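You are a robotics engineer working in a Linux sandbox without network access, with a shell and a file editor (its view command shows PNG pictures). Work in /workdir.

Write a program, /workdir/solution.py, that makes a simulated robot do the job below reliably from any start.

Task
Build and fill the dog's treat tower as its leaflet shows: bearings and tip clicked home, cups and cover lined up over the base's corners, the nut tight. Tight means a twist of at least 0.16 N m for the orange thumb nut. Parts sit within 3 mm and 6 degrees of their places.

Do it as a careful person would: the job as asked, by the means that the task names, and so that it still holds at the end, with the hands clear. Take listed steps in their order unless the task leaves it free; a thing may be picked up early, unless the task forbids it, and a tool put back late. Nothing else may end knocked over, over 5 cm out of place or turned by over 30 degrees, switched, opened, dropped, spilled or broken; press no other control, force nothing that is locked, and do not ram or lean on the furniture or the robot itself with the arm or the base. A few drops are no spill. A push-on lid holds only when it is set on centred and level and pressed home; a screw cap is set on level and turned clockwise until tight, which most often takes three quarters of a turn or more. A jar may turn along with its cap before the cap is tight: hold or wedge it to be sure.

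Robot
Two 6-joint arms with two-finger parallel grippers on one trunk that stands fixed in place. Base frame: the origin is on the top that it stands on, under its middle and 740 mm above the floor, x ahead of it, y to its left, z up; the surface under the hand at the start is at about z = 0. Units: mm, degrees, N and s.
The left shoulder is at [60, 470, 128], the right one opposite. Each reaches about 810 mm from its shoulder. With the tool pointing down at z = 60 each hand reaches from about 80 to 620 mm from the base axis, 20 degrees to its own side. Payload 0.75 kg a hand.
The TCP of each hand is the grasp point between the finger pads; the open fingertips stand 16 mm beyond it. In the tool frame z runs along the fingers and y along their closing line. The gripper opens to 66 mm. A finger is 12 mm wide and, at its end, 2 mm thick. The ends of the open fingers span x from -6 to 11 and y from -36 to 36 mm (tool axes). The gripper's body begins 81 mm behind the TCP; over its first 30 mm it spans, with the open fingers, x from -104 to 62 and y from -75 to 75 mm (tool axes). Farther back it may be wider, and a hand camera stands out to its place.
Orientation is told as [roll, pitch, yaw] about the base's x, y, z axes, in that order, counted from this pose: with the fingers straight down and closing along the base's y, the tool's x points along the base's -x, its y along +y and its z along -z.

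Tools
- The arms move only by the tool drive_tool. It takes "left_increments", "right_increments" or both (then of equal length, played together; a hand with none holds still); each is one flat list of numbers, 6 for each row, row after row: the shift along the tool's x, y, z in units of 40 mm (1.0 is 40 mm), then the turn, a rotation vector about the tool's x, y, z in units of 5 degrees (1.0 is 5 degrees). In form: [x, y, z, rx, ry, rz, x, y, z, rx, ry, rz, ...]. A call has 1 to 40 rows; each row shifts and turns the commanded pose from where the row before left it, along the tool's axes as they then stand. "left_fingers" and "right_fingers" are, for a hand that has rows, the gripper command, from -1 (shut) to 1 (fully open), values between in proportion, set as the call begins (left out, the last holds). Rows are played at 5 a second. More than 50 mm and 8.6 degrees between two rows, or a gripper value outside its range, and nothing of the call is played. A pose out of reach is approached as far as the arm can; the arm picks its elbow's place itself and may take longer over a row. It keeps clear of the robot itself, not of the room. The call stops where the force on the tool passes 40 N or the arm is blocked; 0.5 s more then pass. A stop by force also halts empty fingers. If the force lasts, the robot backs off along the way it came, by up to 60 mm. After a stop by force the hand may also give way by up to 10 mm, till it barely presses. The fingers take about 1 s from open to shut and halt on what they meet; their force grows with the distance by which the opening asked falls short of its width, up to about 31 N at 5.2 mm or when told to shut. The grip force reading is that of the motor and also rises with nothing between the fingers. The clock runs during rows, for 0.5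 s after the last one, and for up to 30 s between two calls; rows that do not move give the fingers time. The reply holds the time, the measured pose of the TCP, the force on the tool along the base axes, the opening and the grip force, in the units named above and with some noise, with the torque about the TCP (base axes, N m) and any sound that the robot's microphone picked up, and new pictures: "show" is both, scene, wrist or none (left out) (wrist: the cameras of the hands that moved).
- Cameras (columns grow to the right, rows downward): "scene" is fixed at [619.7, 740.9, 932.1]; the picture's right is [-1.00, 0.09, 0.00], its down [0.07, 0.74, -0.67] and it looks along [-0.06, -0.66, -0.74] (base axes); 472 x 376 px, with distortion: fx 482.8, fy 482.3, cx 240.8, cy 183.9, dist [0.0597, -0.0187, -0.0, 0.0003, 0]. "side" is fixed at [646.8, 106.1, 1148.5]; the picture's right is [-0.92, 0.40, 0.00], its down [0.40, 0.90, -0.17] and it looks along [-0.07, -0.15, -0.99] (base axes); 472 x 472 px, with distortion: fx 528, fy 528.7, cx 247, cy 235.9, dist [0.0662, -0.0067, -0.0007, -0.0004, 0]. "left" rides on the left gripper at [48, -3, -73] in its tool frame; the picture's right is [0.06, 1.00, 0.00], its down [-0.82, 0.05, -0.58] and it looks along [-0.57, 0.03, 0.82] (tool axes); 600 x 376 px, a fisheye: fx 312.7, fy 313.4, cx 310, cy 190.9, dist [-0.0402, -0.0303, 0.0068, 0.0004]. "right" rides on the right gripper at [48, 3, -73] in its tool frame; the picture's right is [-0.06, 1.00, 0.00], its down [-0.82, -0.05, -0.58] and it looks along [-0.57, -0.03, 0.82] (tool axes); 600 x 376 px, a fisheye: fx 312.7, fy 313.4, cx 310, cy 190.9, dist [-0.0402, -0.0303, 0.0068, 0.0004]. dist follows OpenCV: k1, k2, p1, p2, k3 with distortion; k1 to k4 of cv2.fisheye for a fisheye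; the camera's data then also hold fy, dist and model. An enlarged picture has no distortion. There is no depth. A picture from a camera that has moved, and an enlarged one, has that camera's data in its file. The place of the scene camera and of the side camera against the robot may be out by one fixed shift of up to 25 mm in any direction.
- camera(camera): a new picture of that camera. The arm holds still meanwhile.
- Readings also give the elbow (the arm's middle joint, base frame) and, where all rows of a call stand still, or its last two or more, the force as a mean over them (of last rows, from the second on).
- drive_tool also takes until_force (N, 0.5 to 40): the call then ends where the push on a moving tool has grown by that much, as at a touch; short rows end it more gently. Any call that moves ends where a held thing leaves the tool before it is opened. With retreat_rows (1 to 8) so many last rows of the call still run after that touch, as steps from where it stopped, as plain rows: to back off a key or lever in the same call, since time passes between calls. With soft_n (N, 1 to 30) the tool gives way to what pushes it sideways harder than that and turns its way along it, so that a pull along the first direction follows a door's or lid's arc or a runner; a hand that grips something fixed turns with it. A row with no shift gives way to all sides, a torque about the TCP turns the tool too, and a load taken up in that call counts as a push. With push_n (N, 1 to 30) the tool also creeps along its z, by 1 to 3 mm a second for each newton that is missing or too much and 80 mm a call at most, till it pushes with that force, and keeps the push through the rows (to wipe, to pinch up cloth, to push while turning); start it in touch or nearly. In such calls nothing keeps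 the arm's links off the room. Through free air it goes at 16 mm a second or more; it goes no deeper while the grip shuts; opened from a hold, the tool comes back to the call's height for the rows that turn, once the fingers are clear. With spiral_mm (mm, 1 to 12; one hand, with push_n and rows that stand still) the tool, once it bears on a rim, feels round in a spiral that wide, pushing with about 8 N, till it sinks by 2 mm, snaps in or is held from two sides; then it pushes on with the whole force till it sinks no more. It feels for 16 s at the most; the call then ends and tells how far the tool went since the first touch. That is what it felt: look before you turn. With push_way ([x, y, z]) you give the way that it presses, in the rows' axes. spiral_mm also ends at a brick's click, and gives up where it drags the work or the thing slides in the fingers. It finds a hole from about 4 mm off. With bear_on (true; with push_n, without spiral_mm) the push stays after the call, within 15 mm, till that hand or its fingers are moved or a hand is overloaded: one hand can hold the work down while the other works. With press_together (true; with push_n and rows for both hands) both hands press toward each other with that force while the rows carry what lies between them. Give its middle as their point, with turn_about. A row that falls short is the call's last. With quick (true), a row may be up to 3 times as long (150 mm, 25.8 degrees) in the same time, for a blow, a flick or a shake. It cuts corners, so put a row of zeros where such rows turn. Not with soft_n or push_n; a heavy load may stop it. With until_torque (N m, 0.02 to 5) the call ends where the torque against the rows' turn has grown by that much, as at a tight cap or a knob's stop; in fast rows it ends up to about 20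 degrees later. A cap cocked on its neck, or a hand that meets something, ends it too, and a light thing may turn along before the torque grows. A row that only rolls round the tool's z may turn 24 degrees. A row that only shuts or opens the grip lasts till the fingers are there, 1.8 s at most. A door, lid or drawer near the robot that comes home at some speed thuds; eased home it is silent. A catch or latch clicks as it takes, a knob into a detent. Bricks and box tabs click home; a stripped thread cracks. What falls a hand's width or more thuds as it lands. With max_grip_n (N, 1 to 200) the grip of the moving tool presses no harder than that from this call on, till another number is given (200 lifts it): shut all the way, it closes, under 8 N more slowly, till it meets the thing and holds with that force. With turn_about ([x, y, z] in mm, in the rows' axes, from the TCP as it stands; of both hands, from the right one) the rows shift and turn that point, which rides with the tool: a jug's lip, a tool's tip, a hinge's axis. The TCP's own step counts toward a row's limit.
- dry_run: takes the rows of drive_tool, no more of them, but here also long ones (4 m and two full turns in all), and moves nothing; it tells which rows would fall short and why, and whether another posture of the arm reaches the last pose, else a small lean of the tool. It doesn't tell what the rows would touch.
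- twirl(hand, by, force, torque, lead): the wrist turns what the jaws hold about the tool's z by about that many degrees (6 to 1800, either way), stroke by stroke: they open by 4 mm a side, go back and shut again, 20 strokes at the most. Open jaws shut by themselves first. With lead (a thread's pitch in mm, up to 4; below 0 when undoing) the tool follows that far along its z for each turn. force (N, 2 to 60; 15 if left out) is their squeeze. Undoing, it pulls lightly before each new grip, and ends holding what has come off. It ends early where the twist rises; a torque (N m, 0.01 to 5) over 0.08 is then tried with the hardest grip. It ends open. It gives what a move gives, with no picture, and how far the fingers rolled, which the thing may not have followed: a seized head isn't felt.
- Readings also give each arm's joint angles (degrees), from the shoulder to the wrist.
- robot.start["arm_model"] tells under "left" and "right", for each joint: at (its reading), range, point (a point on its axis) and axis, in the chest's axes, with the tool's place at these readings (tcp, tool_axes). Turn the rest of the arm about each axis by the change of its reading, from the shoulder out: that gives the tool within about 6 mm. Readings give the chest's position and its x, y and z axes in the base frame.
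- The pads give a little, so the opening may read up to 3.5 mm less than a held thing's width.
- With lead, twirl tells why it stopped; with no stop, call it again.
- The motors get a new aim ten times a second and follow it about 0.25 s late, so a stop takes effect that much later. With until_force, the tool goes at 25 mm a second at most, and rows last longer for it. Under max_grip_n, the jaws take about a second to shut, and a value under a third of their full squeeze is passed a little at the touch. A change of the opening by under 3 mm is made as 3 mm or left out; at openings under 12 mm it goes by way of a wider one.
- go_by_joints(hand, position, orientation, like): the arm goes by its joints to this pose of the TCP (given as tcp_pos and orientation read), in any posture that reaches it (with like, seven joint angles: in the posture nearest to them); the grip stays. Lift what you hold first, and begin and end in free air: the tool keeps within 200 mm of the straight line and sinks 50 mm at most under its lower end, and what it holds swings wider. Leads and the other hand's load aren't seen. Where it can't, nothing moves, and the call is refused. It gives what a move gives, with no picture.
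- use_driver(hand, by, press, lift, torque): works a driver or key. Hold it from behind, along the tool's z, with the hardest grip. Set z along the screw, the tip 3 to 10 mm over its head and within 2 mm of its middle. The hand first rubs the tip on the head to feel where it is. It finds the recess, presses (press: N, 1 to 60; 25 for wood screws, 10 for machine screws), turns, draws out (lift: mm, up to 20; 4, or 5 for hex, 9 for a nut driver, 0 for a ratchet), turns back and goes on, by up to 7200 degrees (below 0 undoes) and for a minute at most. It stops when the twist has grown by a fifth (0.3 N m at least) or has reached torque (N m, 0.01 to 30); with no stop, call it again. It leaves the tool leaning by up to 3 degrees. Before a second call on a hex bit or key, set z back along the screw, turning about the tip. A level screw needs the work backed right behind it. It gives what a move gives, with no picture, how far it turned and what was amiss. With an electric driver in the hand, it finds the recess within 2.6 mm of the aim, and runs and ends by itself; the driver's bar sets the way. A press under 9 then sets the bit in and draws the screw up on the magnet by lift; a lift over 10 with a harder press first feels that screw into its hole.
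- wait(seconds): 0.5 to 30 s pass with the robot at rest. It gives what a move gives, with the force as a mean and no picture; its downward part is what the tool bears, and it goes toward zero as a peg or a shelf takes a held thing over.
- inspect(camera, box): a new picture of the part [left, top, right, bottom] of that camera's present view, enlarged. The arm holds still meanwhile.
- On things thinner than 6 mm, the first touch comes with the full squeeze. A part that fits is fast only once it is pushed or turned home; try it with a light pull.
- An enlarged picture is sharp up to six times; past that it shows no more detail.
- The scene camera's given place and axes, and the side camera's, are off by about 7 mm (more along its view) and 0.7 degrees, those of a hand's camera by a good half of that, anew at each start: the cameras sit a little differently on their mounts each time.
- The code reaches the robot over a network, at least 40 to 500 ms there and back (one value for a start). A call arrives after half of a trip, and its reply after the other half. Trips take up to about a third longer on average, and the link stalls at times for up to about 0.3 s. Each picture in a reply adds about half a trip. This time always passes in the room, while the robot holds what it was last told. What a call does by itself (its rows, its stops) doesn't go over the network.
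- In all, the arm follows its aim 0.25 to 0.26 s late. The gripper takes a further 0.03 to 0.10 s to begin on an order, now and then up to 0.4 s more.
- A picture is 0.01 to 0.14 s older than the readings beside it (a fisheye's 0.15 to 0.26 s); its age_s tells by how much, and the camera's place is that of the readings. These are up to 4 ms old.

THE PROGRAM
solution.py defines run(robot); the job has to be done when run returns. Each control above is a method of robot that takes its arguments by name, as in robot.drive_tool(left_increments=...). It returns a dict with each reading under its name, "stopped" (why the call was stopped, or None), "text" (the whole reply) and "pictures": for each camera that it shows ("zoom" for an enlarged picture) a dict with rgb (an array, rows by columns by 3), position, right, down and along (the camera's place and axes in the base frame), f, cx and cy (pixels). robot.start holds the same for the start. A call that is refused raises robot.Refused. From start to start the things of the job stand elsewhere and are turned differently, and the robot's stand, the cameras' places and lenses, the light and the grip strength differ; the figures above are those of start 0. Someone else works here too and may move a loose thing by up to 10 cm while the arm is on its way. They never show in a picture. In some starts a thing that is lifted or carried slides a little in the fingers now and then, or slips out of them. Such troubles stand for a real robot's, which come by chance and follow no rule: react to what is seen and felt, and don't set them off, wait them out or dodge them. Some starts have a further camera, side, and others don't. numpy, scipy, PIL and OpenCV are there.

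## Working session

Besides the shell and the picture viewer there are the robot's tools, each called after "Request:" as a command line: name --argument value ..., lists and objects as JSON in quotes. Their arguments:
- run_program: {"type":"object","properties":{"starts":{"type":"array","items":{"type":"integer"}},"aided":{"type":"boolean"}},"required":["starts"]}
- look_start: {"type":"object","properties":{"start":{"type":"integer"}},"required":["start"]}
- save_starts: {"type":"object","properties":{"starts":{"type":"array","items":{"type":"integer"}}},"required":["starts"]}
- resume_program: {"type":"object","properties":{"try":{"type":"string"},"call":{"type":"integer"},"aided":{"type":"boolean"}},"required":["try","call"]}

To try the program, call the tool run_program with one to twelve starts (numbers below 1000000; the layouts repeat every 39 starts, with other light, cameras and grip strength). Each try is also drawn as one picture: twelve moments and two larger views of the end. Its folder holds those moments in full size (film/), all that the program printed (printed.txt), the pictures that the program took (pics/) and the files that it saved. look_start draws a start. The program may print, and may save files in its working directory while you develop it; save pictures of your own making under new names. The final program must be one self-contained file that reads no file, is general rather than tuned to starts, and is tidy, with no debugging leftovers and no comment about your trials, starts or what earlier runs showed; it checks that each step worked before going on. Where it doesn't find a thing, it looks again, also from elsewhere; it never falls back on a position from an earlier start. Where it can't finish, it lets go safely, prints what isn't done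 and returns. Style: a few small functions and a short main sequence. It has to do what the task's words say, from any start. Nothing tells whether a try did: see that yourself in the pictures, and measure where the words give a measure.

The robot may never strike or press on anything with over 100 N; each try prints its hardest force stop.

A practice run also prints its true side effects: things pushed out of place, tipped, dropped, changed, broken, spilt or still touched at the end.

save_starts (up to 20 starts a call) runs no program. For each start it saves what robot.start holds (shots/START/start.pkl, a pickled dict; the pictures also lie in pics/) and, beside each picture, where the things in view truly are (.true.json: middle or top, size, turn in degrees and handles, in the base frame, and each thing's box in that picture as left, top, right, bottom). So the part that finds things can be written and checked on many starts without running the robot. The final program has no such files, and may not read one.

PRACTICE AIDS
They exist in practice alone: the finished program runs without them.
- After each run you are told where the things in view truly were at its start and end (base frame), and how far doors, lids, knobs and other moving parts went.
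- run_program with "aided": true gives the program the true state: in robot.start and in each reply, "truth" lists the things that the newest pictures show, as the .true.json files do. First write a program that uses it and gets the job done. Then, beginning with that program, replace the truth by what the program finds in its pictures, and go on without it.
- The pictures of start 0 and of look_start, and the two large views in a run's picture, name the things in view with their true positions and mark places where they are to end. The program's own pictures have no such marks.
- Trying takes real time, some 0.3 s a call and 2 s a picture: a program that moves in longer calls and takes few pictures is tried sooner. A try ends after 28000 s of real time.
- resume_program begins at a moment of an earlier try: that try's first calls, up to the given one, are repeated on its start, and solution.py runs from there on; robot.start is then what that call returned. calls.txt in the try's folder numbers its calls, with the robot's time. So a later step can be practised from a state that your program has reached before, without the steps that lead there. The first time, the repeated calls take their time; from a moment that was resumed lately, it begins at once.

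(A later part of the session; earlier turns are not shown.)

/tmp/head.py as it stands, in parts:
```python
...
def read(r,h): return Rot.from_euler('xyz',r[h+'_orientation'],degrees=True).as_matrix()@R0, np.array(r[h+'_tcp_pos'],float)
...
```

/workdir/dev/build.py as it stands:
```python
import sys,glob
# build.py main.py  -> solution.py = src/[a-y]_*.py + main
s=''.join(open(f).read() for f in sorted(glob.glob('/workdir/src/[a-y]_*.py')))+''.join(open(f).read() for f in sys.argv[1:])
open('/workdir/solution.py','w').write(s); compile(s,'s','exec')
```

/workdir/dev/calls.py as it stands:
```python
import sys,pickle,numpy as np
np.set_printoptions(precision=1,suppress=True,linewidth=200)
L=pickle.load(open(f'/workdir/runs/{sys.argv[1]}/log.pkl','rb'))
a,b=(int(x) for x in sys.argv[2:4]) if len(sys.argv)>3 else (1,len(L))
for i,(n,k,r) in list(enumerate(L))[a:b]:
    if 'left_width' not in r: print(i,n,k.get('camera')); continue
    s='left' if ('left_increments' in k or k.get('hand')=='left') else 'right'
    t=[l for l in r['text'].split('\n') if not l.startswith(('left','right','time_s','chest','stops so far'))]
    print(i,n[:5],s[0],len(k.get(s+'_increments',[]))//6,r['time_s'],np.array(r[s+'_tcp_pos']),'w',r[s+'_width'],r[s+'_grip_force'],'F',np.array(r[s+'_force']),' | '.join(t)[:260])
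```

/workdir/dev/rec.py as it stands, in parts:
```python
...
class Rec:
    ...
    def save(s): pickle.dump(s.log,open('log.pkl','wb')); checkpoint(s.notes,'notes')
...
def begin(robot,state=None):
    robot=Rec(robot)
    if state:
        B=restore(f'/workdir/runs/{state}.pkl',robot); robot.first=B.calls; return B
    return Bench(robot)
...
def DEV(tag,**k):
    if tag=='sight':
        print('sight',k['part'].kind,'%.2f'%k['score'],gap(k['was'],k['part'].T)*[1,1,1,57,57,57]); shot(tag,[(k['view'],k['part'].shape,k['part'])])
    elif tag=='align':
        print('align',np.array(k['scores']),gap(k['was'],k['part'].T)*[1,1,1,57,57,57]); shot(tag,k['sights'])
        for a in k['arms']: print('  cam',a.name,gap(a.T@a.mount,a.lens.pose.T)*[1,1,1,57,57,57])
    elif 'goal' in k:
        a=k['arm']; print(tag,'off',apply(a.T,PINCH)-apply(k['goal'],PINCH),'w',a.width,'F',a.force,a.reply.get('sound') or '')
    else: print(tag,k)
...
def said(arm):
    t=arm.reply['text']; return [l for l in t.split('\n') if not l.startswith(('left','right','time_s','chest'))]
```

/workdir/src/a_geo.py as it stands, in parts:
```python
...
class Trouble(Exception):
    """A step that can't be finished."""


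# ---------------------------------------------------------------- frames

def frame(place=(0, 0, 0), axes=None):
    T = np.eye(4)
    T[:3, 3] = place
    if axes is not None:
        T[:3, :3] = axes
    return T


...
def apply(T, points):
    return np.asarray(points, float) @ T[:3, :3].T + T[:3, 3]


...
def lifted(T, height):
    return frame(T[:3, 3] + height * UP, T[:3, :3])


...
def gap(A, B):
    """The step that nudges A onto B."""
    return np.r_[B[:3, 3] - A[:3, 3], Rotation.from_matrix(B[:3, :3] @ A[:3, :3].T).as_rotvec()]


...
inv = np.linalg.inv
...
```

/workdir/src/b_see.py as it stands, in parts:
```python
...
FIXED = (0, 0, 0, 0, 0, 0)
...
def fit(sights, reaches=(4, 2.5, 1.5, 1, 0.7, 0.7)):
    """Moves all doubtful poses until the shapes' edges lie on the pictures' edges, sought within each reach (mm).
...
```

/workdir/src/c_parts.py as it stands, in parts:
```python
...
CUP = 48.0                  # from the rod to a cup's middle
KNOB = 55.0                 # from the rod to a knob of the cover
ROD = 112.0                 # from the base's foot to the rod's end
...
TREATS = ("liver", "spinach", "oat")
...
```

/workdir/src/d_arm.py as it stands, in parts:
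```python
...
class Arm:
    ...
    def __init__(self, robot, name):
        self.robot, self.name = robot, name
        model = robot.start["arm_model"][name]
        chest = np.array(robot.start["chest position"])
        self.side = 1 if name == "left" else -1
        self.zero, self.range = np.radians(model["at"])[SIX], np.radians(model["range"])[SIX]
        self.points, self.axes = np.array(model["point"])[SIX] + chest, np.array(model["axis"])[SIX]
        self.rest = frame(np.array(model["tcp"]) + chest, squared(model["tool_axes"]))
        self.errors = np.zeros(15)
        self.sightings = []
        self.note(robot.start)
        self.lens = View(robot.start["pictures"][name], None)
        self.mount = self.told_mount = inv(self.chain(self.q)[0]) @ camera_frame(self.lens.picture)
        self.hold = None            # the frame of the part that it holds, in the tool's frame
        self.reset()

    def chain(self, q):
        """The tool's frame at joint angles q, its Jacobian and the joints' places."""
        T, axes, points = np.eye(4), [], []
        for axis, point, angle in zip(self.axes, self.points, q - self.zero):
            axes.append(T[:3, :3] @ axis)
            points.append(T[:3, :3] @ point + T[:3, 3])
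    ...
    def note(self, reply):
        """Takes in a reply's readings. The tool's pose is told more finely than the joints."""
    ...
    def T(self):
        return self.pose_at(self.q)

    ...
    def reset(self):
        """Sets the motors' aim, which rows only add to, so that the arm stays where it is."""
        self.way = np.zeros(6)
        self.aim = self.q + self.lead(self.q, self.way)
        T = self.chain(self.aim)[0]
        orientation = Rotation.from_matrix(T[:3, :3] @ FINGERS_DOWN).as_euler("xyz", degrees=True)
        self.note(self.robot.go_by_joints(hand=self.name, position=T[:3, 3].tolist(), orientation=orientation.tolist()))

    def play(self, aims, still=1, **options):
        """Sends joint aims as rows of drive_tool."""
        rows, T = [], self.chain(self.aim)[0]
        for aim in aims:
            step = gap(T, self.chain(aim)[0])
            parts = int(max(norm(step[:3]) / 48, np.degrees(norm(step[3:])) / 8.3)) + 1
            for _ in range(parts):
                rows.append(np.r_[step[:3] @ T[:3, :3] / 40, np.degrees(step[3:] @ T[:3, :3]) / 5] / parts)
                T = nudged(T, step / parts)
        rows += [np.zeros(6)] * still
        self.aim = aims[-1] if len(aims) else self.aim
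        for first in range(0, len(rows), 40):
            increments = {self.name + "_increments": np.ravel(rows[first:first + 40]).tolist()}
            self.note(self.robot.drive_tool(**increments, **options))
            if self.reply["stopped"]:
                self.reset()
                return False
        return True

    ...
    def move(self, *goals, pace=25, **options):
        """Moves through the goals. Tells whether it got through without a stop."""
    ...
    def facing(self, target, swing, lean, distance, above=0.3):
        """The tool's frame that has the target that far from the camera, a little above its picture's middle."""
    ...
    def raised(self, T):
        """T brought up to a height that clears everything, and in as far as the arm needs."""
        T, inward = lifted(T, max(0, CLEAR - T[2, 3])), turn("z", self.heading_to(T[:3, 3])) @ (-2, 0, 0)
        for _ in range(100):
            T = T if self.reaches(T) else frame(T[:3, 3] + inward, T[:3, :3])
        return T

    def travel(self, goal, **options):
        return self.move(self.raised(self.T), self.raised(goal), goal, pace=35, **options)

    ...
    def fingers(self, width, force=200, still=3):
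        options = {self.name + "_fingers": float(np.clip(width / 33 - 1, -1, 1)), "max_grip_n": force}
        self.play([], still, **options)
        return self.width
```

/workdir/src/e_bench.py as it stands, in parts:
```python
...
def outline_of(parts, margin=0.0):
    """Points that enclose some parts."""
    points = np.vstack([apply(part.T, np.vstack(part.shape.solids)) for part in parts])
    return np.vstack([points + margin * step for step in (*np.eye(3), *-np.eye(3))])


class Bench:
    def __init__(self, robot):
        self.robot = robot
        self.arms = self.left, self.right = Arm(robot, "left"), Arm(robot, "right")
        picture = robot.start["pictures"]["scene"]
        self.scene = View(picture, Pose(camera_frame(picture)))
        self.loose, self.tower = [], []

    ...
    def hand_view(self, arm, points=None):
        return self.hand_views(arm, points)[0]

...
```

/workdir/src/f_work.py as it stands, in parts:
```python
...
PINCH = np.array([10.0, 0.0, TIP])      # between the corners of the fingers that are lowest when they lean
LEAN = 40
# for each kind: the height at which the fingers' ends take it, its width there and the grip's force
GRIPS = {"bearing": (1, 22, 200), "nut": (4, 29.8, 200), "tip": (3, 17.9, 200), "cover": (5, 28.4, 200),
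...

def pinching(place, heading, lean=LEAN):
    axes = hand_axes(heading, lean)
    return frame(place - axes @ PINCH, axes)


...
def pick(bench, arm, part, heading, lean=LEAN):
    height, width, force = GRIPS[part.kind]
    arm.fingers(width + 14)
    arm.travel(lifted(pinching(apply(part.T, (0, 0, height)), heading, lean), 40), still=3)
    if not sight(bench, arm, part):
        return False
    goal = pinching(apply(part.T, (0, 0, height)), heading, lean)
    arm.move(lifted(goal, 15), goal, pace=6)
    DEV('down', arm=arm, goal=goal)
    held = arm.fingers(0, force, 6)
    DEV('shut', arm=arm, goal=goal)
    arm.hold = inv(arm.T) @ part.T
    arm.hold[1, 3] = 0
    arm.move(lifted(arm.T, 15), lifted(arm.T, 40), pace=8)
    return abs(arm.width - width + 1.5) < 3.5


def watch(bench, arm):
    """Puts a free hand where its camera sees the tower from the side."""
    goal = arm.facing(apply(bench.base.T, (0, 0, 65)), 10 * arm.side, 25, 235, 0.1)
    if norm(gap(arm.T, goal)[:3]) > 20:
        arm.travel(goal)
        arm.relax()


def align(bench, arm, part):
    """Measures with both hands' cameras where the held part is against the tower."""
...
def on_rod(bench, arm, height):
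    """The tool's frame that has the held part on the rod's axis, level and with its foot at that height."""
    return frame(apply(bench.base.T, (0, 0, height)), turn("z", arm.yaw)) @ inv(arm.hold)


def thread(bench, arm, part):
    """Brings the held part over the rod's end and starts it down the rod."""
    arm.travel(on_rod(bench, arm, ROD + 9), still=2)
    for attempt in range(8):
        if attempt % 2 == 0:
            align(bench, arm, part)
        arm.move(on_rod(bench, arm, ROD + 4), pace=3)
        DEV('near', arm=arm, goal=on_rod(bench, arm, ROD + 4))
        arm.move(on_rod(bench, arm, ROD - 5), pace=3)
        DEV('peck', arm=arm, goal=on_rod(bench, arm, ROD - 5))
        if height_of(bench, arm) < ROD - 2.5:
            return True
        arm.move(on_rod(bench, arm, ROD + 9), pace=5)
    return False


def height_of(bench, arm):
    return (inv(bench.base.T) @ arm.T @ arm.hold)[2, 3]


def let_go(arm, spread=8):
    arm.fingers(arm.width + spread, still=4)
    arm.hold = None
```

View /workdir/runs/017_start4/film.png

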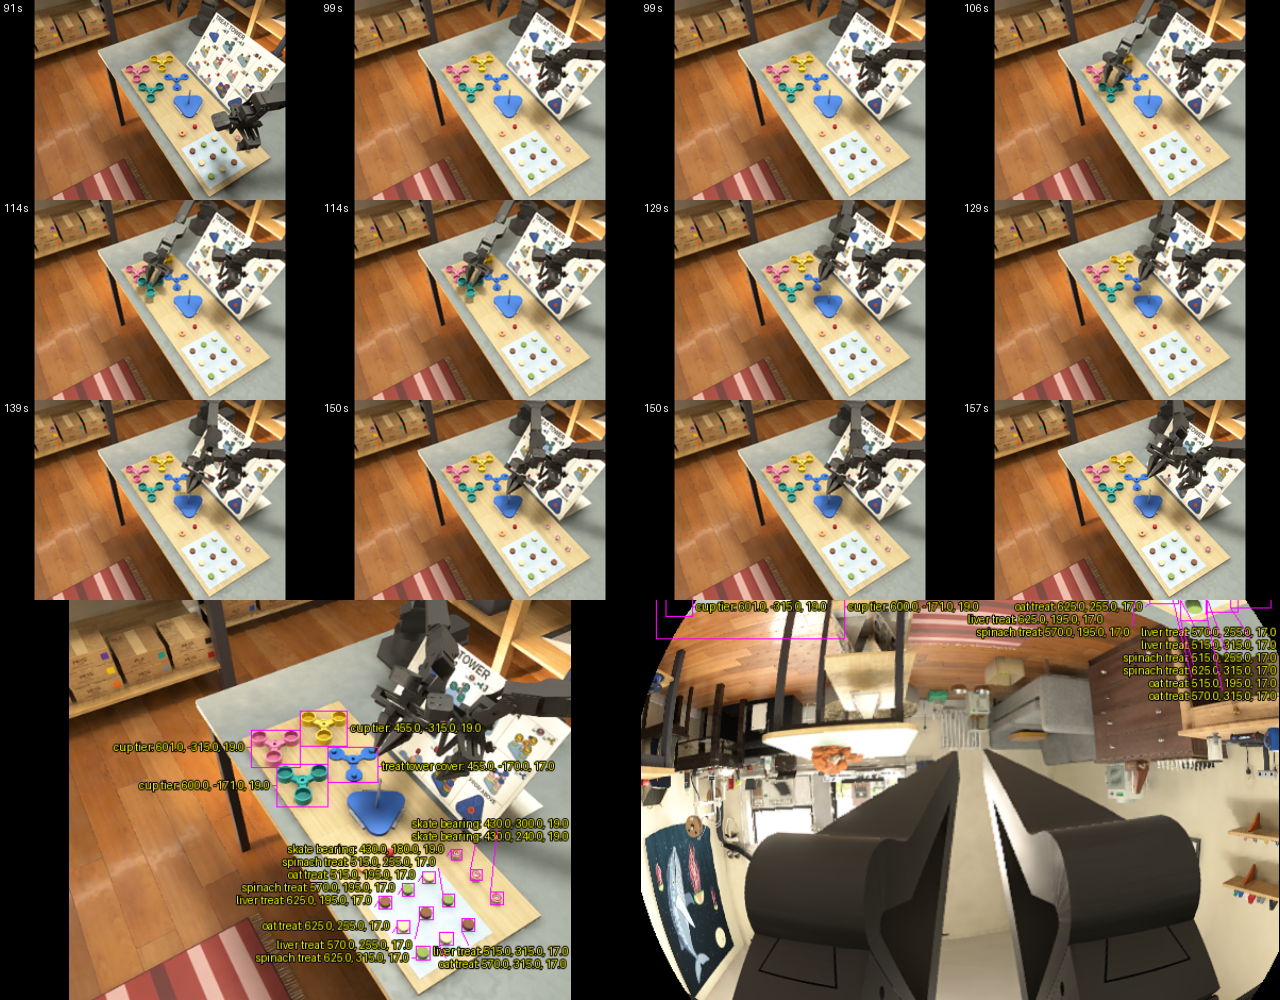

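```bash
cd /workdir && cat > dev/x7.py <<'E'
def inhand(B,R,part,tag):
    part.T=R.T@R.hold; v=B.hand_view(R,outline_of([part],10)); part.doubt=(2,2,2,3,3,3); s=fit([(v,part.shape,part)],(4,3,2,1,0.7,0.7)); part.doubt=FIXED
    print(tag,R.reply['time_s'],'w',R.width,'%.2f'%s[0],gap(R.T@R.hold,part.T)*[1,1,1,57,57,57],said(R))
def run(robot):
    B=begin(robot,'015_start4/state_survey')
    try:
        R,L=B.right,B.left
        part=next(p for p in B.loose if p.kind=='teal')
        watch(B,L)
        print(pick(B,R,part,20)); T=R.T
        inhand(B,R,part,'lifted')
        for k in range(6):
            ok=R.move(lifted(T,-20),lifted(T,20),T,pace=12); inhand(B,R,part,'bob')
            if not ok: return
        for k in range(3):
            ok=R.move(R.raised(T),T,pace=35); inhand(B,R,part,'high')
            if not ok: return
    finally: B.robot.save()
E
python3 dev/build.py dev/rec.py dev/x7.py
```

```text
(no output)
```

Request:
resume_program --try "015_start4" --call 47

```text
start 4: the program ran to its end; ended at 142 s after 27 calls; force stops 0; side effects: tower tier0 is still touched; tower tier0 does not stay where it was left; picture: runs/018_start4/film.png
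truly, at the start (base frame, mm): cup tier middle [601.0, -170.0, 19.0], turned 90.0 degrees; liver treat middle [625.0, 195.0, 17.0], turned 90.0 degrees; liver treat middle [570.0, 255.0, 17.0], turned 140.0 degrees; liver treat middle [515.0, 315.0, 17.0], turned -170.0 degrees; cup tier middle [455.0, -315.0, 19.0], turned 90.0 degrees; spinach treat middle [570.0, 195.0, 17.0], turned 115.0 degrees; spinach treat middle [515.0, 255.0, 17.0], turned 165.0 degrees; spinach treat middle [625.0, 315.0, 17.0], turned -145.0 degrees; cup tier middle [601.0, -315.0, 19.0], turned 90.0 degrees; oat treat middle [515.0, 195.0, 17.0], turned 140.0 degrees; oat treat middle [625.0, 255.0, 17.0], turned -170.0 degrees; oat treat middle [570.0, 315.0, 17.0], turned -120.0 degrees; treat tower cover middle [455.0, -170.0, 17.0], turned 90.0 degrees; skate bearing middle [430.0, 180.0, 19.0], turned 90.0 degrees; skate bearing middle [430.0, 240.0, 19.0], turned 90.0 degrees; skate bearing middle [430.0, 300.0, 19.0], turned 90.0 degrees
truly, at the end (base frame, mm): cup tier middle [601.0, -171.0, 53.0], turned 92.0 degrees; liver treat middle [625.0, 195.0, 17.0], turned 90.0 degrees; liver treat middle [570.0, 255.0, 17.0], turned 140.0 degrees; liver treat middle [515.0, 315.0, 17.0], turned -170.0 degrees; cup tier middle [455.0, -315.0, 19.0], turned 90.0 degrees; spinach treat middle [570.0, 195.0, 17.0], turned 115.0 degrees; spinach treat middle [515.0, 255.0, 17.0], turned 165.0 degrees; spinach treat middle [625.0, 315.0, 17.0], turned -145.0 degrees; cup tier middle [601.0, -315.0, 19.0], turned 90.0 degrees; oat treat middle [515.0, 195.0, 17.0], turned 140.0 degrees; oat treat middle [625.0, 255.0, 17.0], turned -170.0 degrees; oat treat middle [570.0, 315.0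, 17.0], turned -120.0 degrees; treat tower cover middle [455.0, -170.0, 17.0], turned 90.0 degrees; skate bearing middle [430.0, 180.0, 19.0], turned 90.0 degrees; skate bearing middle [430.0, 240.0, 19.0], turned 90.0 degrees; skate bearing middle [430.0, 300.0, 19.0], turned 90.0 degrees
sight teal 0.79 [-0.96 -0.04  0.77  0.    0.   -0.04]
down off [ 1.04 -1.28 -0.07] w 42.0 F [-1.  -0.4  2.5] 
shut off [ 0.96 -0.87 -0.13] w 26.7 F [-2.7 -2.   5. ] 
True
lifted 114.0 w 26.7 0.60 [-0.17  0.3   0.15  0.47 -0.33  0.57] []
bob 117.3 w 26.7 0.60 [-0.17  0.3   0.17  0.49 -0.35  0.57] []
bob 120.5 w 26.7 0.59 [-0.17  0.3   0.17  0.5  -0.36  0.57] []
bob 123.6 w 26.7 0.60 [-0.16  0.29  0.16  0.49 -0.36  0.57] []
bob 126.8 w 26.7 0.60 [-0.17  0.3   0.17  0.5  -0.35  0.59] []
bob 129.8 w 26.7 0.60 [-0.16  0.3   0.15  0.49 -0.35  0.59] []
bob 132.9 w 26.7 0.59 [-0.16  0.3   0.16  0.49 -0.35  0.6 ] []
high 136.0 w 26.4 0.29 [ 0.71  0.45 -2.92  0.39  0.26  1.42] []
high 139.1 w 26.4 0.33 [ 1.24  0.94 -3.37  0.6  -0.42  1.64] []
high 142.2 w 26.4 0.34 [ 1.18  0.93 -3.4   0.53 -0.57  1.46] []
```

```bash
cd /workdir && python3 - <<'E'
p='src/f_work.py'; s=open(p).read()
def rep(a,b):
    global s
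    assert s.count(a)==1,(s.count(a),a); s=s.replace(a,b)
a=s.index('# for each kind: the height'); b=s.index('def pinching')
s=s[:a]+'''# for each kind: where the fingers' corners take it, its width there and the grip's force
GRIPS = {"bearing": ((0, 0, 1), 22, 200), "nut": ((0, 0, 3), 29.8, 200), "tip": ((0, 0, 3), 17.9, 200),
         "cover": ((-KNOB, 0, 6), 13.6, 200), **dict.fromkeys(("teal", "yellow", "pink"), ((-CUP, 0, 3), 41.9, 200)),
         **dict.fromkeys(TREATS, ((0, 0, 4), 22.2, 3))}


'''+s[b:]
rep("height, width, force = GRIPS","spot, width, force = GRIPS")
s=s.replace("apply(part.T, (0, 0, height)), heading","apply(part.T, spot), heading")
rep("    arm.hold[1, 3] = 0\n","    arm.hold[1, 3] -= apply(arm.hold, spot)[1]\n")
open(p,'w').write(s)
E
cat > dev/x7.py <<'E'
def inhand(B,R,part,tag):
    if R.width<5: print(tag,'LOST',R.reply['time_s'],said(R)); return False
    part.T=R.T@R.hold; v=B.hand_view(R,outline_of([part],15)); part.doubt=(4,4,4,6,6,6); s=fit([(v,part.shape,part)],(10,8,6,4,3,2,1,0.7,0.7)); part.doubt=FIXED
    print(tag,R.reply['time_s'],'w',R.width,'%.2f'%s[0],gap(R.T@R.hold,part.T)*[1,1,1,57,57,57],said(R) or '')
    R.hold=inv(R.T)@part.T; return True
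def run(robot):
    B=begin(robot,'015_start4/state_survey')
    try:
        R,L=B.right,B.left
        for kind in ('teal','pink','teal','pink','cover','cover','teal'):
            part=next(p for p in B.loose if p.kind==kind); home=part.T
            print(kind,pick(B,R,part,30,25)); T=R.T
            inhand(B,R,part,'lifted')
            up=R.raised(T); R.move(up,frame(up[:3,3]+(-20,60,0),up[:3,:3]),up,T,pace=35)
            if not inhand(B,R,part,'carried'): R.reset(); R.move(T); continue
            R.move(lifted(home,-1)@inv(R.hold),pace=6); part.T=home; let_go(R); R.move(T)
    finally: B.robot.save()
E
python3 dev/build.py dev/rec.py dev/x7.py
```

```text
(no output)
```

Request:
resume_program --try "015_start4" --call 47

```text
start 4: the program crashed; ended at 173 s after 38 calls; force stops 0; side effects: none; picture: runs/019_start4/film.png
truly, at the start (base frame, mm): cup tier middle [601.0, -170.0, 19.0], turned 90.0 degrees; liver treat middle [625.0, 195.0, 17.0], turned 90.0 degrees; liver treat middle [570.0, 255.0, 17.0], turned 140.0 degrees; liver treat middle [515.0, 315.0, 17.0], turned -170.0 degrees; cup tier middle [455.0, -315.0, 19.0], turned 90.0 degrees; spinach treat middle [570.0, 195.0, 17.0], turned 115.0 degrees; spinach treat middle [515.0, 255.0, 17.0], turned 165.0 degrees; spinach treat middle [625.0, 315.0, 17.0], turned -145.0 degrees; cup tier middle [601.0, -315.0, 19.0], turned 90.0 degrees; oat treat middle [515.0, 195.0, 17.0], turned 140.0 degrees; oat treat middle [625.0, 255.0, 17.0], turned -170.0 degrees; oat treat middle [570.0, 315.0, 17.0], turned -120.0 degrees; treat tower cover middle [455.0, -170.0, 17.0], turned 90.0 degrees; skate bearing middle [430.0, 180.0, 19.0], turned 90.0 degrees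; skate bearing middle [430.0, 240.0, 19.0], turned 90.0 degrees; skate bearing middle [430.0, 300.0, 19.0], turned 90.0 degrees
truly, at the end (base frame, mm): cup tier middle [604.0, -171.0, 19.0], turned 89.0 degrees; liver treat middle [625.0, 195.0, 17.0], turned 90.0 degrees; liver treat middle [570.0, 255.0, 17.0], turned 140.0 degrees; liver treat middle [515.0, 315.0, 17.0], turned -170.0 degrees; cup tier middle [455.0, -315.0, 19.0], turned 90.0 degrees; spinach treat middle [570.0, 195.0, 17.0], turned 115.0 degrees; spinach treat middle [515.0, 255.0, 17.0], turned 165.0 degrees; spinach treat middle [625.0, 315.0, 17.0], turned -145.0 degrees; cup tier middle [601.0, -315.0, 19.0], turned 96.0 degrees; oat treat middle [515.0, 195.0, 17.0], turned 140.0 degrees; oat treat middle [625.0, 255.0, 17.0], turned -170.0 degrees; oat treat middle [570.0, 315.0, 17.0], turned -120.0 degrees; treat tower cover middle [455.0, -170.0, 17.0], turned 90.0 degrees; skate bearing middle [430.0, 180.0, 19.0], turned 90.0 degrees; skate bearing middle [430.0, 240.0, 19.0], turned 90.0 degrees; skate bearing middle [430.0, 300.0, 19.0], turned 90.0 degrees
sight teal 0.73 [-0.9   0.09  0.48  0.    0.    0.  ]
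down off [ 0.81 -0.29 -0.88] w 56.0 F [0.4 0.9 1. ] 
shut off [ 1.1  -0.66 -1.69] w 40.7 F [-1.2 -0.6  6. ] 
teal True
lifted 108.5 w 40.7 0.54 [ 0.27  0.74  0.1   0.2  -0.27  0.51] 
carried 112.8 w 40.7 0.54 [-0.16  0.12 -2.02 -1.72  2.45  0.3 ] 
sight pink 0.41 [-0.93  0.06  0.63  0.    0.   -0.11]
down off [ 0.77 -0.58 -0.84] w 55.7 F [0.8 0.2 1. ] 
shut off [ 0.45 -0.01 -1.92] w 40.7 F [0.4 0.9 3.9] 
pink True
lifted 133.7 w 40.7 0.35 [-0.1   0.36 -1.75 -1.73  1.66  0.53] 
carried LOST 139.1 []
sight teal 0.66 [ 2.48 -1.17  0.72  0.    0.   -0.07]
down off [ 0.1   0.84 -1.04] w 56.1 F [0.6 0.3 1.9] 
shut off [ 0.31  0.64 -1.83] w 40.8 F [0.6 1.  7.5] 
teal True
lifted 155.6 w 40.8 0.57 [ 0.02  0.02 -0.16  0.23 -0.23 -0.16] 
carried 160.0 w 40.8 0.56 [-0.04 -0.03  0.03 -0.03  0.02 -0.01] 
sight pink 0.04 [-14.98 -10.43   0.22  -0.    -0.    -0.33]
pink False
Traceback (most recent call last):
  File "solution.py", line 906, in run
    inhand(B,R,part,'lifted')
    ~~~~~~^^^^^^^^^^^^^^^^^^^
  File "solution.py", line 896, in inhand
    part.T=R.T@R.hold; v=B.hand_view(R,outline_of([part],15)); part.doubt=(4,4,4,6,6,6); s=fit([(v,part.shape,part)],(10,8,6,4,3,2,1,0.7,0.7)); part.doubt=FIXED
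           ~~~^~~~~~~
ValueError: matmul: Input operand 1 does not have enough dimensions (has 0, gufunc core with signature (n?,k),(k,m?)->(n?,m?) requires 1)
```

```bash
cd /workdir && python3 dev/calls.py 019_start4 12 24; ls runs/019_start4; cd runs/019_start4 && python3 -c "
import cv2,numpy as np
a=[cv2.resize(cv2.imread(f),None,fx=0.8,fy=0.8) for f in ('d002_sight.jpg','d004_sight.jpg')]
cv2.imwrite('/tmp/a.png',np.hstack(a))"
```

```text
12 drive r 4 119.8 [ 568.5 -170.3   64.1] w 48.7 0.1 F [ 0.5  1.1 -2.7] 
13 drive r 3 121.4 [ 568.6 -170.4   64.9] w 55.7 0.1 F [ 2.9  1.7 -1.6] 
14 drive r 20 126.0 [ 568.7 -313.3   66.8] w 55.7 0.0 F [0.2 0.9 1.9] 
15 inspect right
16 drive r 11 129.2 [ 567.  -312.5   26.9] w 55.7 0.0 F [0.8 0.2 1. ] 
17 drive r 6 131.4 [ 566.6 -312.    25.8] w 40.7 27.7 F [0.4 0.9 3.9] 
18 drive r 8 133.7 [ 566.6 -311.7   63.7] w 40.7 27.3 F [ 0.3  0.  -3.4] 
19 inspect right
20 drive r 18 138.2 [ 568.6 -315.    64.8] w 0.0 5.4 F [0.9 0.6 1.8] stopped in row 18 (right hand): the held thing left the tool; the commanded pose is now the measured one
21 go_by r 0 139.1 [ 567.9 -314.8   64.3] w 0.0 22.2 F [-1.2 -0.6 -0.6] 
22 go_by r 0 139.9 [ 568.  -314.8   64.4] w 0.0 22.1 F [1.1 0.1 0. ] 
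23 drive r 3 141.2 [ 567.  -312.2   63.8] w 0.0 21.9 F [ 5.   1.6 -1.2] 
calls.txt
d001_sight.jpg
d002_sight.jpg
d003_sight.jpg
d004_sight.jpg
film
film.png
log.pkl
notes.pkl
pics
printed.txt
solution.py
```

View /tmp/a.png

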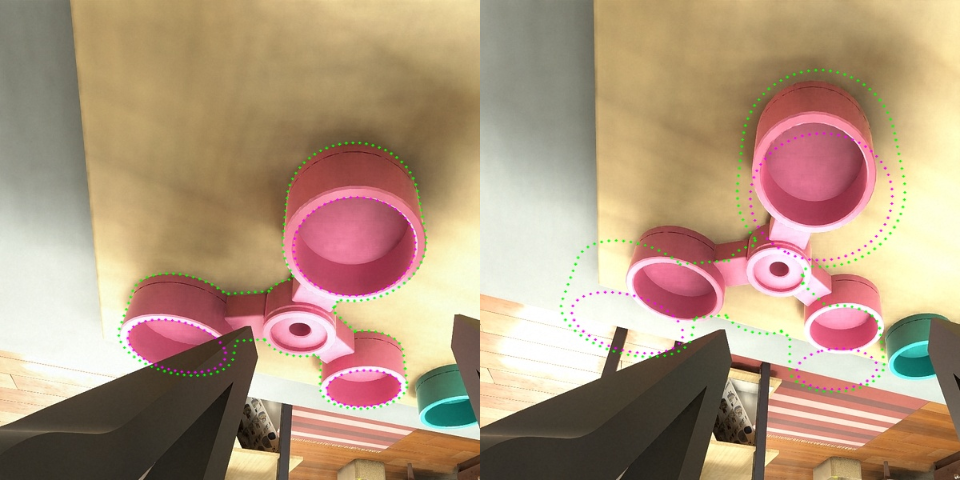

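```bash
cd /workdir
python3 - <<'E'
p='src/f_work.py'; s=open(p).read()
a=s.index('def thread('); b=s.index('def height_of')
s=s[:a]+'''def thread(bench, arm, part):
    """Brings the held part over the rod's end and starts it down the rod."""
    arm.travel(on_rod(bench, arm, ROD + 9), still=2)
    for attempt in range(8):
        align(bench, arm, part)
        if height_of(bench, arm) < ROD - 2.5:
            return True
        if attempt:
            arm.move(on_rod(bench, arm, ROD + 9), pace=5)
        arm.move(on_rod(bench, arm, ROD + 4), pace=3)
        DEV('near', arm=arm, goal=on_rod(bench, arm, ROD + 4))
        arm.move(on_rod(bench, arm, ROD - 5), pace=3)
        DEV('peck', arm=arm, goal=on_rod(bench, arm, ROD - 5))
    return False


'''+s[b:]
open(p,'w').write(s)
p='src/d_arm.py'; s=open(p).read()
a='''                self.reset()
                return False
'''
assert s.count(a)==1
s=s.replace(a,'''                self.reset()
            if self.hold is not None and self.width < 5:
                self.hold = None
                raise Slipped
            if stopped:
                return False
''').replace('''            if self.reply["stopped"]:
                self.reset()''','''            stopped = self.reply["stopped"]
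            if stopped:
                self.reset()''')
open(p,'w').write(s)
p='src/a_geo.py'; s=open(p).read()
s=s.replace('''    """A step that can't be finished."""
''','''    """A step that can't be finished."""


class Slipped(Exception):
    """The fingers have lost what they held."""
''')
open(p,'w').write(s)
p='dev/x6.py'; s=open(p).read()
s=s.replace("pick(B,R,part,20)","pick(B,R,part,30,30)")
open(p,'w').write(s)
E
python3 dev/build.py dev/rec.py dev/x6.py
```

```text
(no output)
```

Request:
resume_program --try "015_start4" --call 47

```text
start 4: the program crashed; ended at 240 s after 100 calls; force stops 1, the hardest at 40 N; side effects: none; picture: runs/020_start4/film.png
truly, at the start (base frame, mm): cup tier middle [601.0, -170.0, 19.0], turned 90.0 degrees; liver treat middle [625.0, 195.0, 17.0], turned 90.0 degrees; liver treat middle [570.0, 255.0, 17.0], turned 140.0 degrees; liver treat middle [515.0, 315.0, 17.0], turned -170.0 degrees; cup tier middle [455.0, -315.0, 19.0], turned 90.0 degrees; spinach treat middle [570.0, 195.0, 17.0], turned 115.0 degrees; spinach treat middle [515.0, 255.0, 17.0], turned 165.0 degrees; spinach treat middle [625.0, 315.0, 17.0], turned -145.0 degrees; cup tier middle [601.0, -315.0, 19.0], turned 90.0 degrees; oat treat middle [515.0, 195.0, 17.0], turned 140.0 degrees; oat treat middle [625.0, 255.0, 17.0], turned -170.0 degrees; oat treat middle [570.0, 315.0, 17.0], turned -120.0 degrees; treat tower cover middle [455.0, -170.0, 17.0], turned 90.0 degrees; skate bearing middle [430.0, 180.0, 19.0], turned 90.0 degrees; skate bearing middle [430.0, 240.0, 19.0], turned 90.0 degrees; skate bearing middle [430.0, 300.0, 19.0], turned 90.0 degrees
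truly, at the end (base frame, mm): cup tier middle [508.0, 24.0, 31.0], turned 93.0 degrees; liver treat middle [625.0, 195.0, 17.0], turned 90.0 degrees; liver treat middle [570.0, 255.0, 17.0], turned 140.0 degrees; liver treat middle [515.0, 315.0, 17.0], turned -170.0 degrees; cup tier middle [455.0, -315.0, 19.0], turned 90.0 degrees; spinach treat middle [570.0, 195.0, 17.0], turned 115.0 degrees; spinach treat middle [515.0, 255.0, 17.0], turned 165.0 degrees; spinach treat middle [625.0, 315.0, 17.0], turned -145.0 degrees; cup tier middle [601.0, -315.0, 19.0], turned 90.0 degrees; oat treat middle [515.0, 195.0, 17.0], turned 140.0 degrees; oat treat middle [625.0, 255.0, 17.0], turned -170.0 degrees; oat treat middle [570.0, 315.0, 17.0], turned -120.0 degrees; treat tower cover middle [455.0, -170.0, 17.0], turned 90.0 degrees; skate bearing middle [430.0, 180.0, 19.0], turned 90.0 degrees; skate bearing middle [430.0, 240.0, 19.0], turned 90.0 degrees; skate bearing middle [430.0, 300.0, 19.0], turned 90.0 degrees
.8 -1.6 17. ] 
align [0.8  0.81 0.43 0.52] [ 0.11  0.29 -0.07  0.18  0.15  0.1 ]
  cam left [ 0.11 -0.52 -1.41 -0.03 -0.14 -0.08]
  cam right [ 0.56 -0.44 -0.6  -0.04  0.15  0.14]
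near off [ 2.26  4.44 16.85] w 40.8 F [-0.7 -1.2 12.8] 
peck off [ 3.16  6.28 24.68] w 40.8 F [-1.1 -2.4 16.6] 
align [0.83 0.82 0.46 0.5 ] [-0.25 -0.18  0.4  -0.2  -0.05 -0.09]
  cam left [ 0.07 -0.87 -1.68  0.05 -0.16 -0.12]
  cam right [ 0.33 -0.43 -0.29 -0.06  0.13  0.13]
near off [ 2.7   4.78 17.24] w 40.8 F [-0.2 -0.7 13.8] 
peck off [ 3.37  6.47 24.96] w 40.8 F [-0.8 -2.  15.8] 
align [0.8  0.79 0.45 0.49] [ 0.09  0.04  0.35 -0.04 -0.04 -0.01]
  cam left [-0.07 -0.72 -1.47  0.05 -0.15 -0.09]
  cam right [ 0.31 -0.46  0.1  -0.05  0.13  0.14]
near off [ 3.16  4.81 16.9 ] w 40.8 F [ 0.3 -0.8 12.4] 
peck off [ 3.16  6.44 24.49] w 40.8 F [ 1.7  1.3 18.1] 
align [0.77 0.8  0.46 0.5 ] [ 0.05 -0.18 -0.31 -0.13  0.12 -0.05]
  cam left [ 0.22 -0.89 -1.48  0.05 -0.17 -0.1 ]
  cam right [ 0.48 -0.5  -0.11 -0.09  0.15  0.14]
near off [ 2.48  4.5  16.01] w 40.8 F [ 0.5  0.2 13.4] 
peck off [ 3.38  6.28 24.01] w 40.8 F [ 0.6  1.5 19.1] 
False
low off [10.25 22.29 90.08] w 40.8 F [2.2 3.9 1. ] 
align [0.84 0.87 0.45 0.58] [ 0.62  0.46 -0.52  0.24  0.14  0.32]
  cam left [-0.1  -0.53 -1.22 -0.04 -0.02 -0.07]
  cam right [ 1.29 -0.31 -0.89  0.    0.1   0.17]
seat off [ 5.96 22.55 67.36] w 40.8 F [ 0.6  0.3 32.4] 
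# teal call 141
sight bearing 1.00 [-1.46  0.96  1.6   0.    0.    0.  ]
down off [ 4.61 36.22 -5.64] w 36.0 F [-6.3  1.9 17. ] 
shut off [-0.23 23.78 -6.82] w 0.0 F [-5.2 -3.6 13.3] 
Traceback (most recent call last):
  File "solution.py", line 920, in run
    h=L.heading_to(part.middle); print(pick(B,L,part,h)); B.loose.remove(part)
                                       ~~~~^^^^^^^^^^^^
  File "solution.py", line 782, in pick
    arm.move(lifted(arm.T, 15), lifted(arm.T, 40), pace=8)
    ~~~~~~~~^^^^^^^^^^^^^^^^^^^^^^^^^^^^^^^^^^^^^^^^^^^^^^
  File "solution.py", line 897, in _logged
    q0=self.q.copy(); r=_move(self,*goals,**k)
                        ~~~~~^^^^^^^^^^^^^^^^^
  File "solution.py", line 583, in move
    return self.play(aims, **options)
           ~~~~~~~~~^^^^^^^^^^^^^^^^^
  File "solution.py", line 555, in play
    raise Slipped
<run_path>.Slipped
```

```bash
cd /workdir && head -22 runs/020_start4/printed.txt; python3 dev/calls.py 020_start4 4 32 | grep -v inspect;  python3 dev/calls.py 020_start4 88 101 | grep -v inspect; ls runs/020_start4
```

```text
sight teal 0.70 [-0.88  0.12  0.62  0.    0.    0.05]
down off [-0.31 -1.35 -1.8 ] w 56.0 F [-1.2 -0.4  0.2] 
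shut off [ 0.05 -0.74 -2.23] w 40.8 F [-2.1 -1.7  2.5] 
True
align [0.83 0.78 0.5  0.52] [ 0.95  0.83 -0.87  0.26 -0.2   0.86]
  cam left [ 0.16 -0.54 -1.81 -0.04 -0.16 -0.11]
  cam right [ 0.82 -0.45 -0.69 -0.06  0.11  0.18]
near off [ 0.26  5.06 21.3 ] w 40.8 F [-0.8 -0.9 15.4] 
peck off [ 1.66  7.19 28.03] w 40.8 F [-0.5 -0.8 18.3] 
align [0.81 0.82 0.43 0.49] [-0.31 -0.18  0.01 -0.05  0.12 -0.13]
  cam left [ 0.07 -0.52 -1.61 -0.04 -0.16 -0.09]
  cam right [ 0.61 -0.54 -0.52  0.02  0.21  0.17]
near off [ 2.01  5.45 19.44] w 40.8 F [ 0.  -0.5 14.7] 
peck off [ 1.41  6.8  26.33] w 40.8 F [-1.3 -1.8 16.3] 
align [0.77 0.81 0.45 0.5 ] [ 0.43 -0.02  0.19 -0.04  0.05 -0.  ]
  cam left [ 0.31 -0.31 -1.58 -0.06 -0.07 -0.06]
  cam right [ 1.09 -0.52 -0.38  0.03  0.2   0.15]
near off [ 1.5   4.73 17.96] w 40.8 F [-0.8 -2.  13.9] 
peck off [ 1.67  6.32 25.37] w 40.8 F [-2.1 -3.  16.7] 
align [0.76 0.81 0.42 0.49] [-0.49 -0.14 -0.24 -0.19 -0.12 -0.01]
  cam left [ 0.09 -0.86 -1.71  0.02 -0.14 -0.08]
  cam right [ 0.44 -0.53 -0.69 -0.07  0.12  0.14]
4 drive r 20 106.1 [ 568.2 -171.4   66.8] w 56.0 0.1 F [ 1.7 -0.3  0.8] 
6 drive r 11 109.2 [ 565.5 -170.4   25.9] w 56.0 0.1 F [-1.2 -0.4  0.2] 
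7 drive r 6 111.5 [ 565.8 -169.8   25.4] w 40.8 27.7 F [-2.1 -1.7  2.5] 
8 drive r 8 113.7 [ 565.4 -169.5   63.2] w 40.8 27.3 F [ 0.4  0.4 -3.4] 
9 drive r 18 118.0 [459.4  -6.8 165.5] w 40.8 27.8 F [ 1.5  2.8 15. ] 
10 drive l 1 118.9 [408.9  64.3 161.2] w 65.9 0.1 F [  0.    1.8 -11.6] 
13 drive r 1 120.2 [459.2  -6.7 164.9] w 40.8 28.1 F [ 0.2  1.6 13.9] 
16 drive r 9 123.3 [459.5  -7.8 163.9] w 40.8 27.7 F [-0.8 -0.9 15.4] 
17 drive r 13 126.5 [460.8  -6.  161.5] w 40.8 27.2 F [-0.5 -0.8 18.3] 
18 drive l 1 127.4 [410.7  67.  158. ] w 65.8 0.0 F [  0.2   2.7 -15. ] 
21 drive r 1 128.7 [460.8  -6.1 160.7] w 40.8 28.2 F [-1.6  0.3 18.8] 
24 drive r 7 131.3 [460.9  -8.3 162.3] w 40.8 27.6 F [-1.5 -1.4 10.7] 
25 drive r 9 133.8 [461.5  -7.4 161.9] w 40.8 27.5 F [ 0.  -0.5 14.7] 
26 drive r 12 136.9 [460.9  -6.3 159.7] w 40.8 27.7 F [-1.3 -1.8 16.3] 
27 drive l 1 137.7 [410.   66.8 156.7] w 65.7 0.1 F [  0.5   1.6 -16.1] 
30 drive r 1 139.0 [460.6  -6.3 158.7] w 40.8 27.9 F [-1.8 -2.  16.4] 
89 drive r 35 213.4 [464.1   8.1 104.2] w 40.8 27.8 F [ 0.6  0.3 32.4] 
90 drive r 14 216.8 [468.1   7.1 107.7] w 40.8 28.2 F [3.5 2.7 3.7] 
91 drive r 4 218.7 [467.7   6.5 108.5] w 48.8 0.2 F [ 0.7 -0.5  4.9] 
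92 drive r 15 222.3 [437.5 -15.4 186.5] w 48.8 0.0 F [ 4.1  5.9 -0.2] 
93 drive r 9 224.8 [418.8 -73.7 160.6] w 48.8 0.1 F [-1.  -0.4  1.1] 
94 drive r 3 226.0 [418.7 -74.  160.4] w 48.8 0.0 F [0.2 0.  0.3] 
95 drive l 3 227.7 [414.3  80.5 126.6] w 36.0 0.1 F [ 2.6 -1.6 -0.8] 
96 drive l 19 232.2 [435.5 331.1  61.6] w 36.0 0.0 F [-0.5 -1.2  1.3] 
98 drive l 12 235.5 [433.3 336.9  30.1] w 36.0 0.1 F [-6.3  1.9 17. ] 
99 drive l 6 237.8 [428.5 324.6  28.9] w 0.0 21.8 F [-5.2 -3.6 13.3] 
100 drive l 8 240.0 [433.6 353.5  56.7] w 0.0 21.3 F [ 1.4 -0.9 -3.6] 
calls.txt
d001_sight.jpg
d002_align.jpg
d003_align.jpg
d004_align.jpg
d005_align.jpg
d006_align.jpg
d007_align.jpg
d008_align.jpg
d009_align.jpg
d010_align.jpg
d011_sight.jpg
film
film.png
log.pkl
notes.pkl
pics
printed.txt
solution.py
state_teal.pkl
```

```bash
cd /workdir && python3 - <<'E'
p='src/f_work.py'; s=open(p).read()
def rep(a,b):
    global s
    assert s.count(a)==1,(s.count(a),a); s=s.replace(a,b)
rep("arm.facing(apply(bench.base.T, (0, 0, 65)), 10 * arm.side, 25, 235, 0.1)","arm.facing(apply(bench.base.T, (0, 0, 65)), -25 * arm.side, 25, 300, 0.1)")
rep("    arm.hold = None\n","")
rep('''    arm.fingers(arm.width + spread, still=4)''','''    arm.hold = None
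    arm.fingers(arm.width + spread, still=4)''')
open(p,'w').write(s)
p='src/d_arm.py'; s=open(p).read()
rep('''            if stopped:
                self.reset()
''','''            if stopped:
                self.other.note(self.reply)
                self.other.reset()
                self.reset()
''')
open(p,'w').write(s)
p='src/e_bench.py'; s=open(p).read()
rep('''        picture = robot.start["pictures"]["scene"]
''','''        self.left.other, self.right.other = self.right, self.left
        picture = robot.start["pictures"]["scene"]
''')
open(p,'w').write(s)
p='dev/rec.py'; s=open(p).read()
rep("robot.first=B.calls; return B","robot.first=B.calls; B.left.other,B.right.other=B.right,B.left; return B")
rep("""        for a in k['arms']: print('  cam',a.name,gap(a.T@a.mount,a.lens.pose.T)*[1,1,1,57,57,57])
""","")
open(p,'w').write(s)
E
python3 dev/build.py dev/rec.py dev/x6.py
```

```text
(no output)
```

Request:
resume_program --try "015_start4" --call 47

```text
start 4: the program ran to its end; ended at 247 s after 135 calls; force stops 0; side effects: none; picture: runs/021_start4/film.png
truly, at the start (base frame, mm): cup tier middle [601.0, -170.0, 19.0], turned 90.0 degrees; liver treat middle [625.0, 195.0, 17.0], turned 90.0 degrees; liver treat middle [570.0, 255.0, 17.0], turned 140.0 degrees; liver treat middle [515.0, 315.0, 17.0], turned -170.0 degrees; cup tier middle [455.0, -315.0, 19.0], turned 90.0 degrees; spinach treat middle [570.0, 195.0, 17.0], turned 115.0 degrees; spinach treat middle [515.0, 255.0, 17.0], turned 165.0 degrees; spinach treat middle [625.0, 315.0, 17.0], turned -145.0 degrees; cup tier middle [601.0, -315.0, 19.0], turned 90.0 degrees; oat treat middle [515.0, 195.0, 17.0], turned 140.0 degrees; oat treat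 middle [625.0, 255.0, 17.0], turned -170.0 degrees; oat treat middle [570.0, 315.0, 17.0], turned -120.0 degrees; treat tower cover middle [455.0, -170.0, 17.0], turned 90.0 degrees; skate bearing middle [430.0, 180.0, 19.0], turned 90.0 degrees; skate bearing middle [430.0, 240.0, 19.0], turned 90.0 degrees; skate bearing middle [430.0, 300.0, 19.0], turned 90.0 degrees
truly, at the end (base frame, mm): cup tier middle [492.0, -9.0, 31.0], turned 90.0 degrees; liver treat middle [625.0, 195.0, 17.0], turned 90.0 degrees; liver treat middle [570.0, 255.0, 17.0], turned 140.0 degrees; liver treat middle [515.0, 315.0, 17.0], turned -170.0 degrees; cup tier middle [454.0, -315.0, 19.0], turned 90.0 degrees; spinach treat middle [570.0, 195.0, 17.0], turned 115.0 degrees; spinach treat middle [515.0, 255.0, 17.0], turned 165.0 degrees; spinach treat middle [625.0, 315.0, 17.0], turned -145.0 degrees; cup tier middle [600.0, -315.0, 19.0], turned 90.0 degrees; oat treat middle [515.0, 195.0, 17.0], turned 140.0 degrees; oat treat middle [625.0, 255.0, 17.0], turned -170.0 degrees; oat treat middle [570.0, 315.0, 17.0], turned -120.0 degrees; treat tower cover middle [455.0, -170.0, 17.0], turned 90.0 degrees; skate bearing middle [430.0, 180.0, 19.0], turned 90.0 degrees; skate bearing middle [430.0, 240.0, 19.0], turned 90.0 degrees; skate bearing middle [543.0, -9.0, 25.0], turned -163.0 degrees
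5 0.87 1.   0.48] [-0.49 -0.43 -1.48  0.17  0.32 -0.  ]
near off [ 1.62 -1.   -4.42] w 20.5 F [ 5.8 -4.7 -0.3] 
peck off [ 2.   -1.84  4.12] w 20.4 F [ 3.3 -3.4  1.6] 
align [0.5  0.66 0.56 0.86 1.   0.5 ] [ 0.34  0.47  0.22  0.75  0.48 -0.  ]
near off [ 1.8  -1.31 -2.65] w 20.4 F [ 5.2 -5.5 -0.1] 
peck off [ 2.56 -2.37  4.56] w 20.4 F [ 5.6 -6.4  1.9] 
align [0.51 0.68 0.56 0.85 1.   0.5 ] [-0.09 -0.08 -0.15  0.19  0.16 -0.  ]
near off [ 0.99 -0.53 -1.58] w 20.4 F [ 3.3 -2.6 -1.2] 
peck off [ 1.72 -1.5   4.84] w 20.4 F [ 3.7 -4.  -0.4] 
align [0.51 0.69 0.55 0.84 1.   0.47] [-0.07  0.06 -0.18  0.25 -0.02  0.  ]
near off [ 1.29 -1.69 -1.13] w 20.3 F [ 4.3 -5.7  0.2] 
peck off [ 1.87 -2.28  4.35] w 20.3 F [ 4.4 -4.   2.6] 
align [0.51 0.68 0.56 0.84 1.   0.51] [ 0.1   0.04  0.04 -0.06  0.09  0.  ]
near off [ 2.68 -0.79  2.91] w 20.3 F [ 4.4 -3.9  0.4] 
peck off [ 1.82 -1.71  4.39] w 20.3 F [ 3.  -4.   1.5] 
align [0.51 0.69 0.55 0.86 1.   0.51] [-0.11 -0.16 -0.03  0.29  0.03  0.  ]
near off [ 2.26 -0.52 -1.12] w 20.3 F [ 4.8 -4.7  0.7] 
peck off [ 2.17 -0.57  5.28] w 20.3 F [ 3.1 -3.   0.6] 
align [0.51 0.68 0.57 0.86 1.   0.5 ] [ 0.16  0.09 -0.02 -0.05  0.04 -0.  ]
near off [ 2.49 -0.12 -0.52] w 20.3 F [ 3.9 -5.1 -0.1] 
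peck off [ 2.1  -1.17  4.37] w 20.3 F [ 3.9 -3.5  1.4] 
align [0.51 0.68 0.55 0.86 1.   0.51] [-0.24 -0.03  0.03  0.05  0.16  0.  ]
near off [ 2.13 -0.85  2.1 ] w 20.3 F [ 2.9 -4.3  0.7] 
peck off [ 2.35 -0.74  4.39] w 20.3 F [ 2.8 -3.7  0.1] 
False
low off [ 7.84 -0.05  4.99] w 19.9 F [ 4.  -4.8  4.1] 
align [0.35 0.69 0.51 0.68 0.   0.09] [-0.81 -0.38 -0.75  0.27  0.3   0.  ]
# bearing call 169
touch off [ 2.16  0.67 -7.38] w 11.9 F [ 0.4 -0.5  2. ] 
push off [  0.39   2.28 -10.17] w 11.9 F [-0.4  0.2  7.3] 
[] [-0.14, -0.14, -0.01]
push off [ -0.39   3.36 -10.36] w 12.0 F [ 5.  -5.5 14.2] 
[] [-0.27, -0.16, 0.07]
push off [ -2.87   6.01 -10.53] w 11.9 F [ 6.5 -5.3 20.2] 
[] [-0.21, -0.27, -0.14]
push off [ -5.52   7.29 -10.21] w 11.8 F [ 12.8 -16.2  21.6] 
[] [-0.49, -0.22, 0.16]
relax off [-5.23  6.38 -7.69] w 11.9 F [-4.1  2.7  0.5] 
dict_keys(['stopped', 'text', 'time_s', 'left_tcp_pos', 'left_orientation', 'left_force', 'left_torque', 'left_width', 'left_grip_force', 'left_joint angles', 'left_elbow', 'right_tcp_pos', 'right_orientation', 'right_force', 'right_torque', 'right_width', 'right_grip_force', 'right_joint angles', 'right_elbow', "left joints allow a turn about the tool's z of", 'chest position', 'chest axes', 'pictures'])
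```

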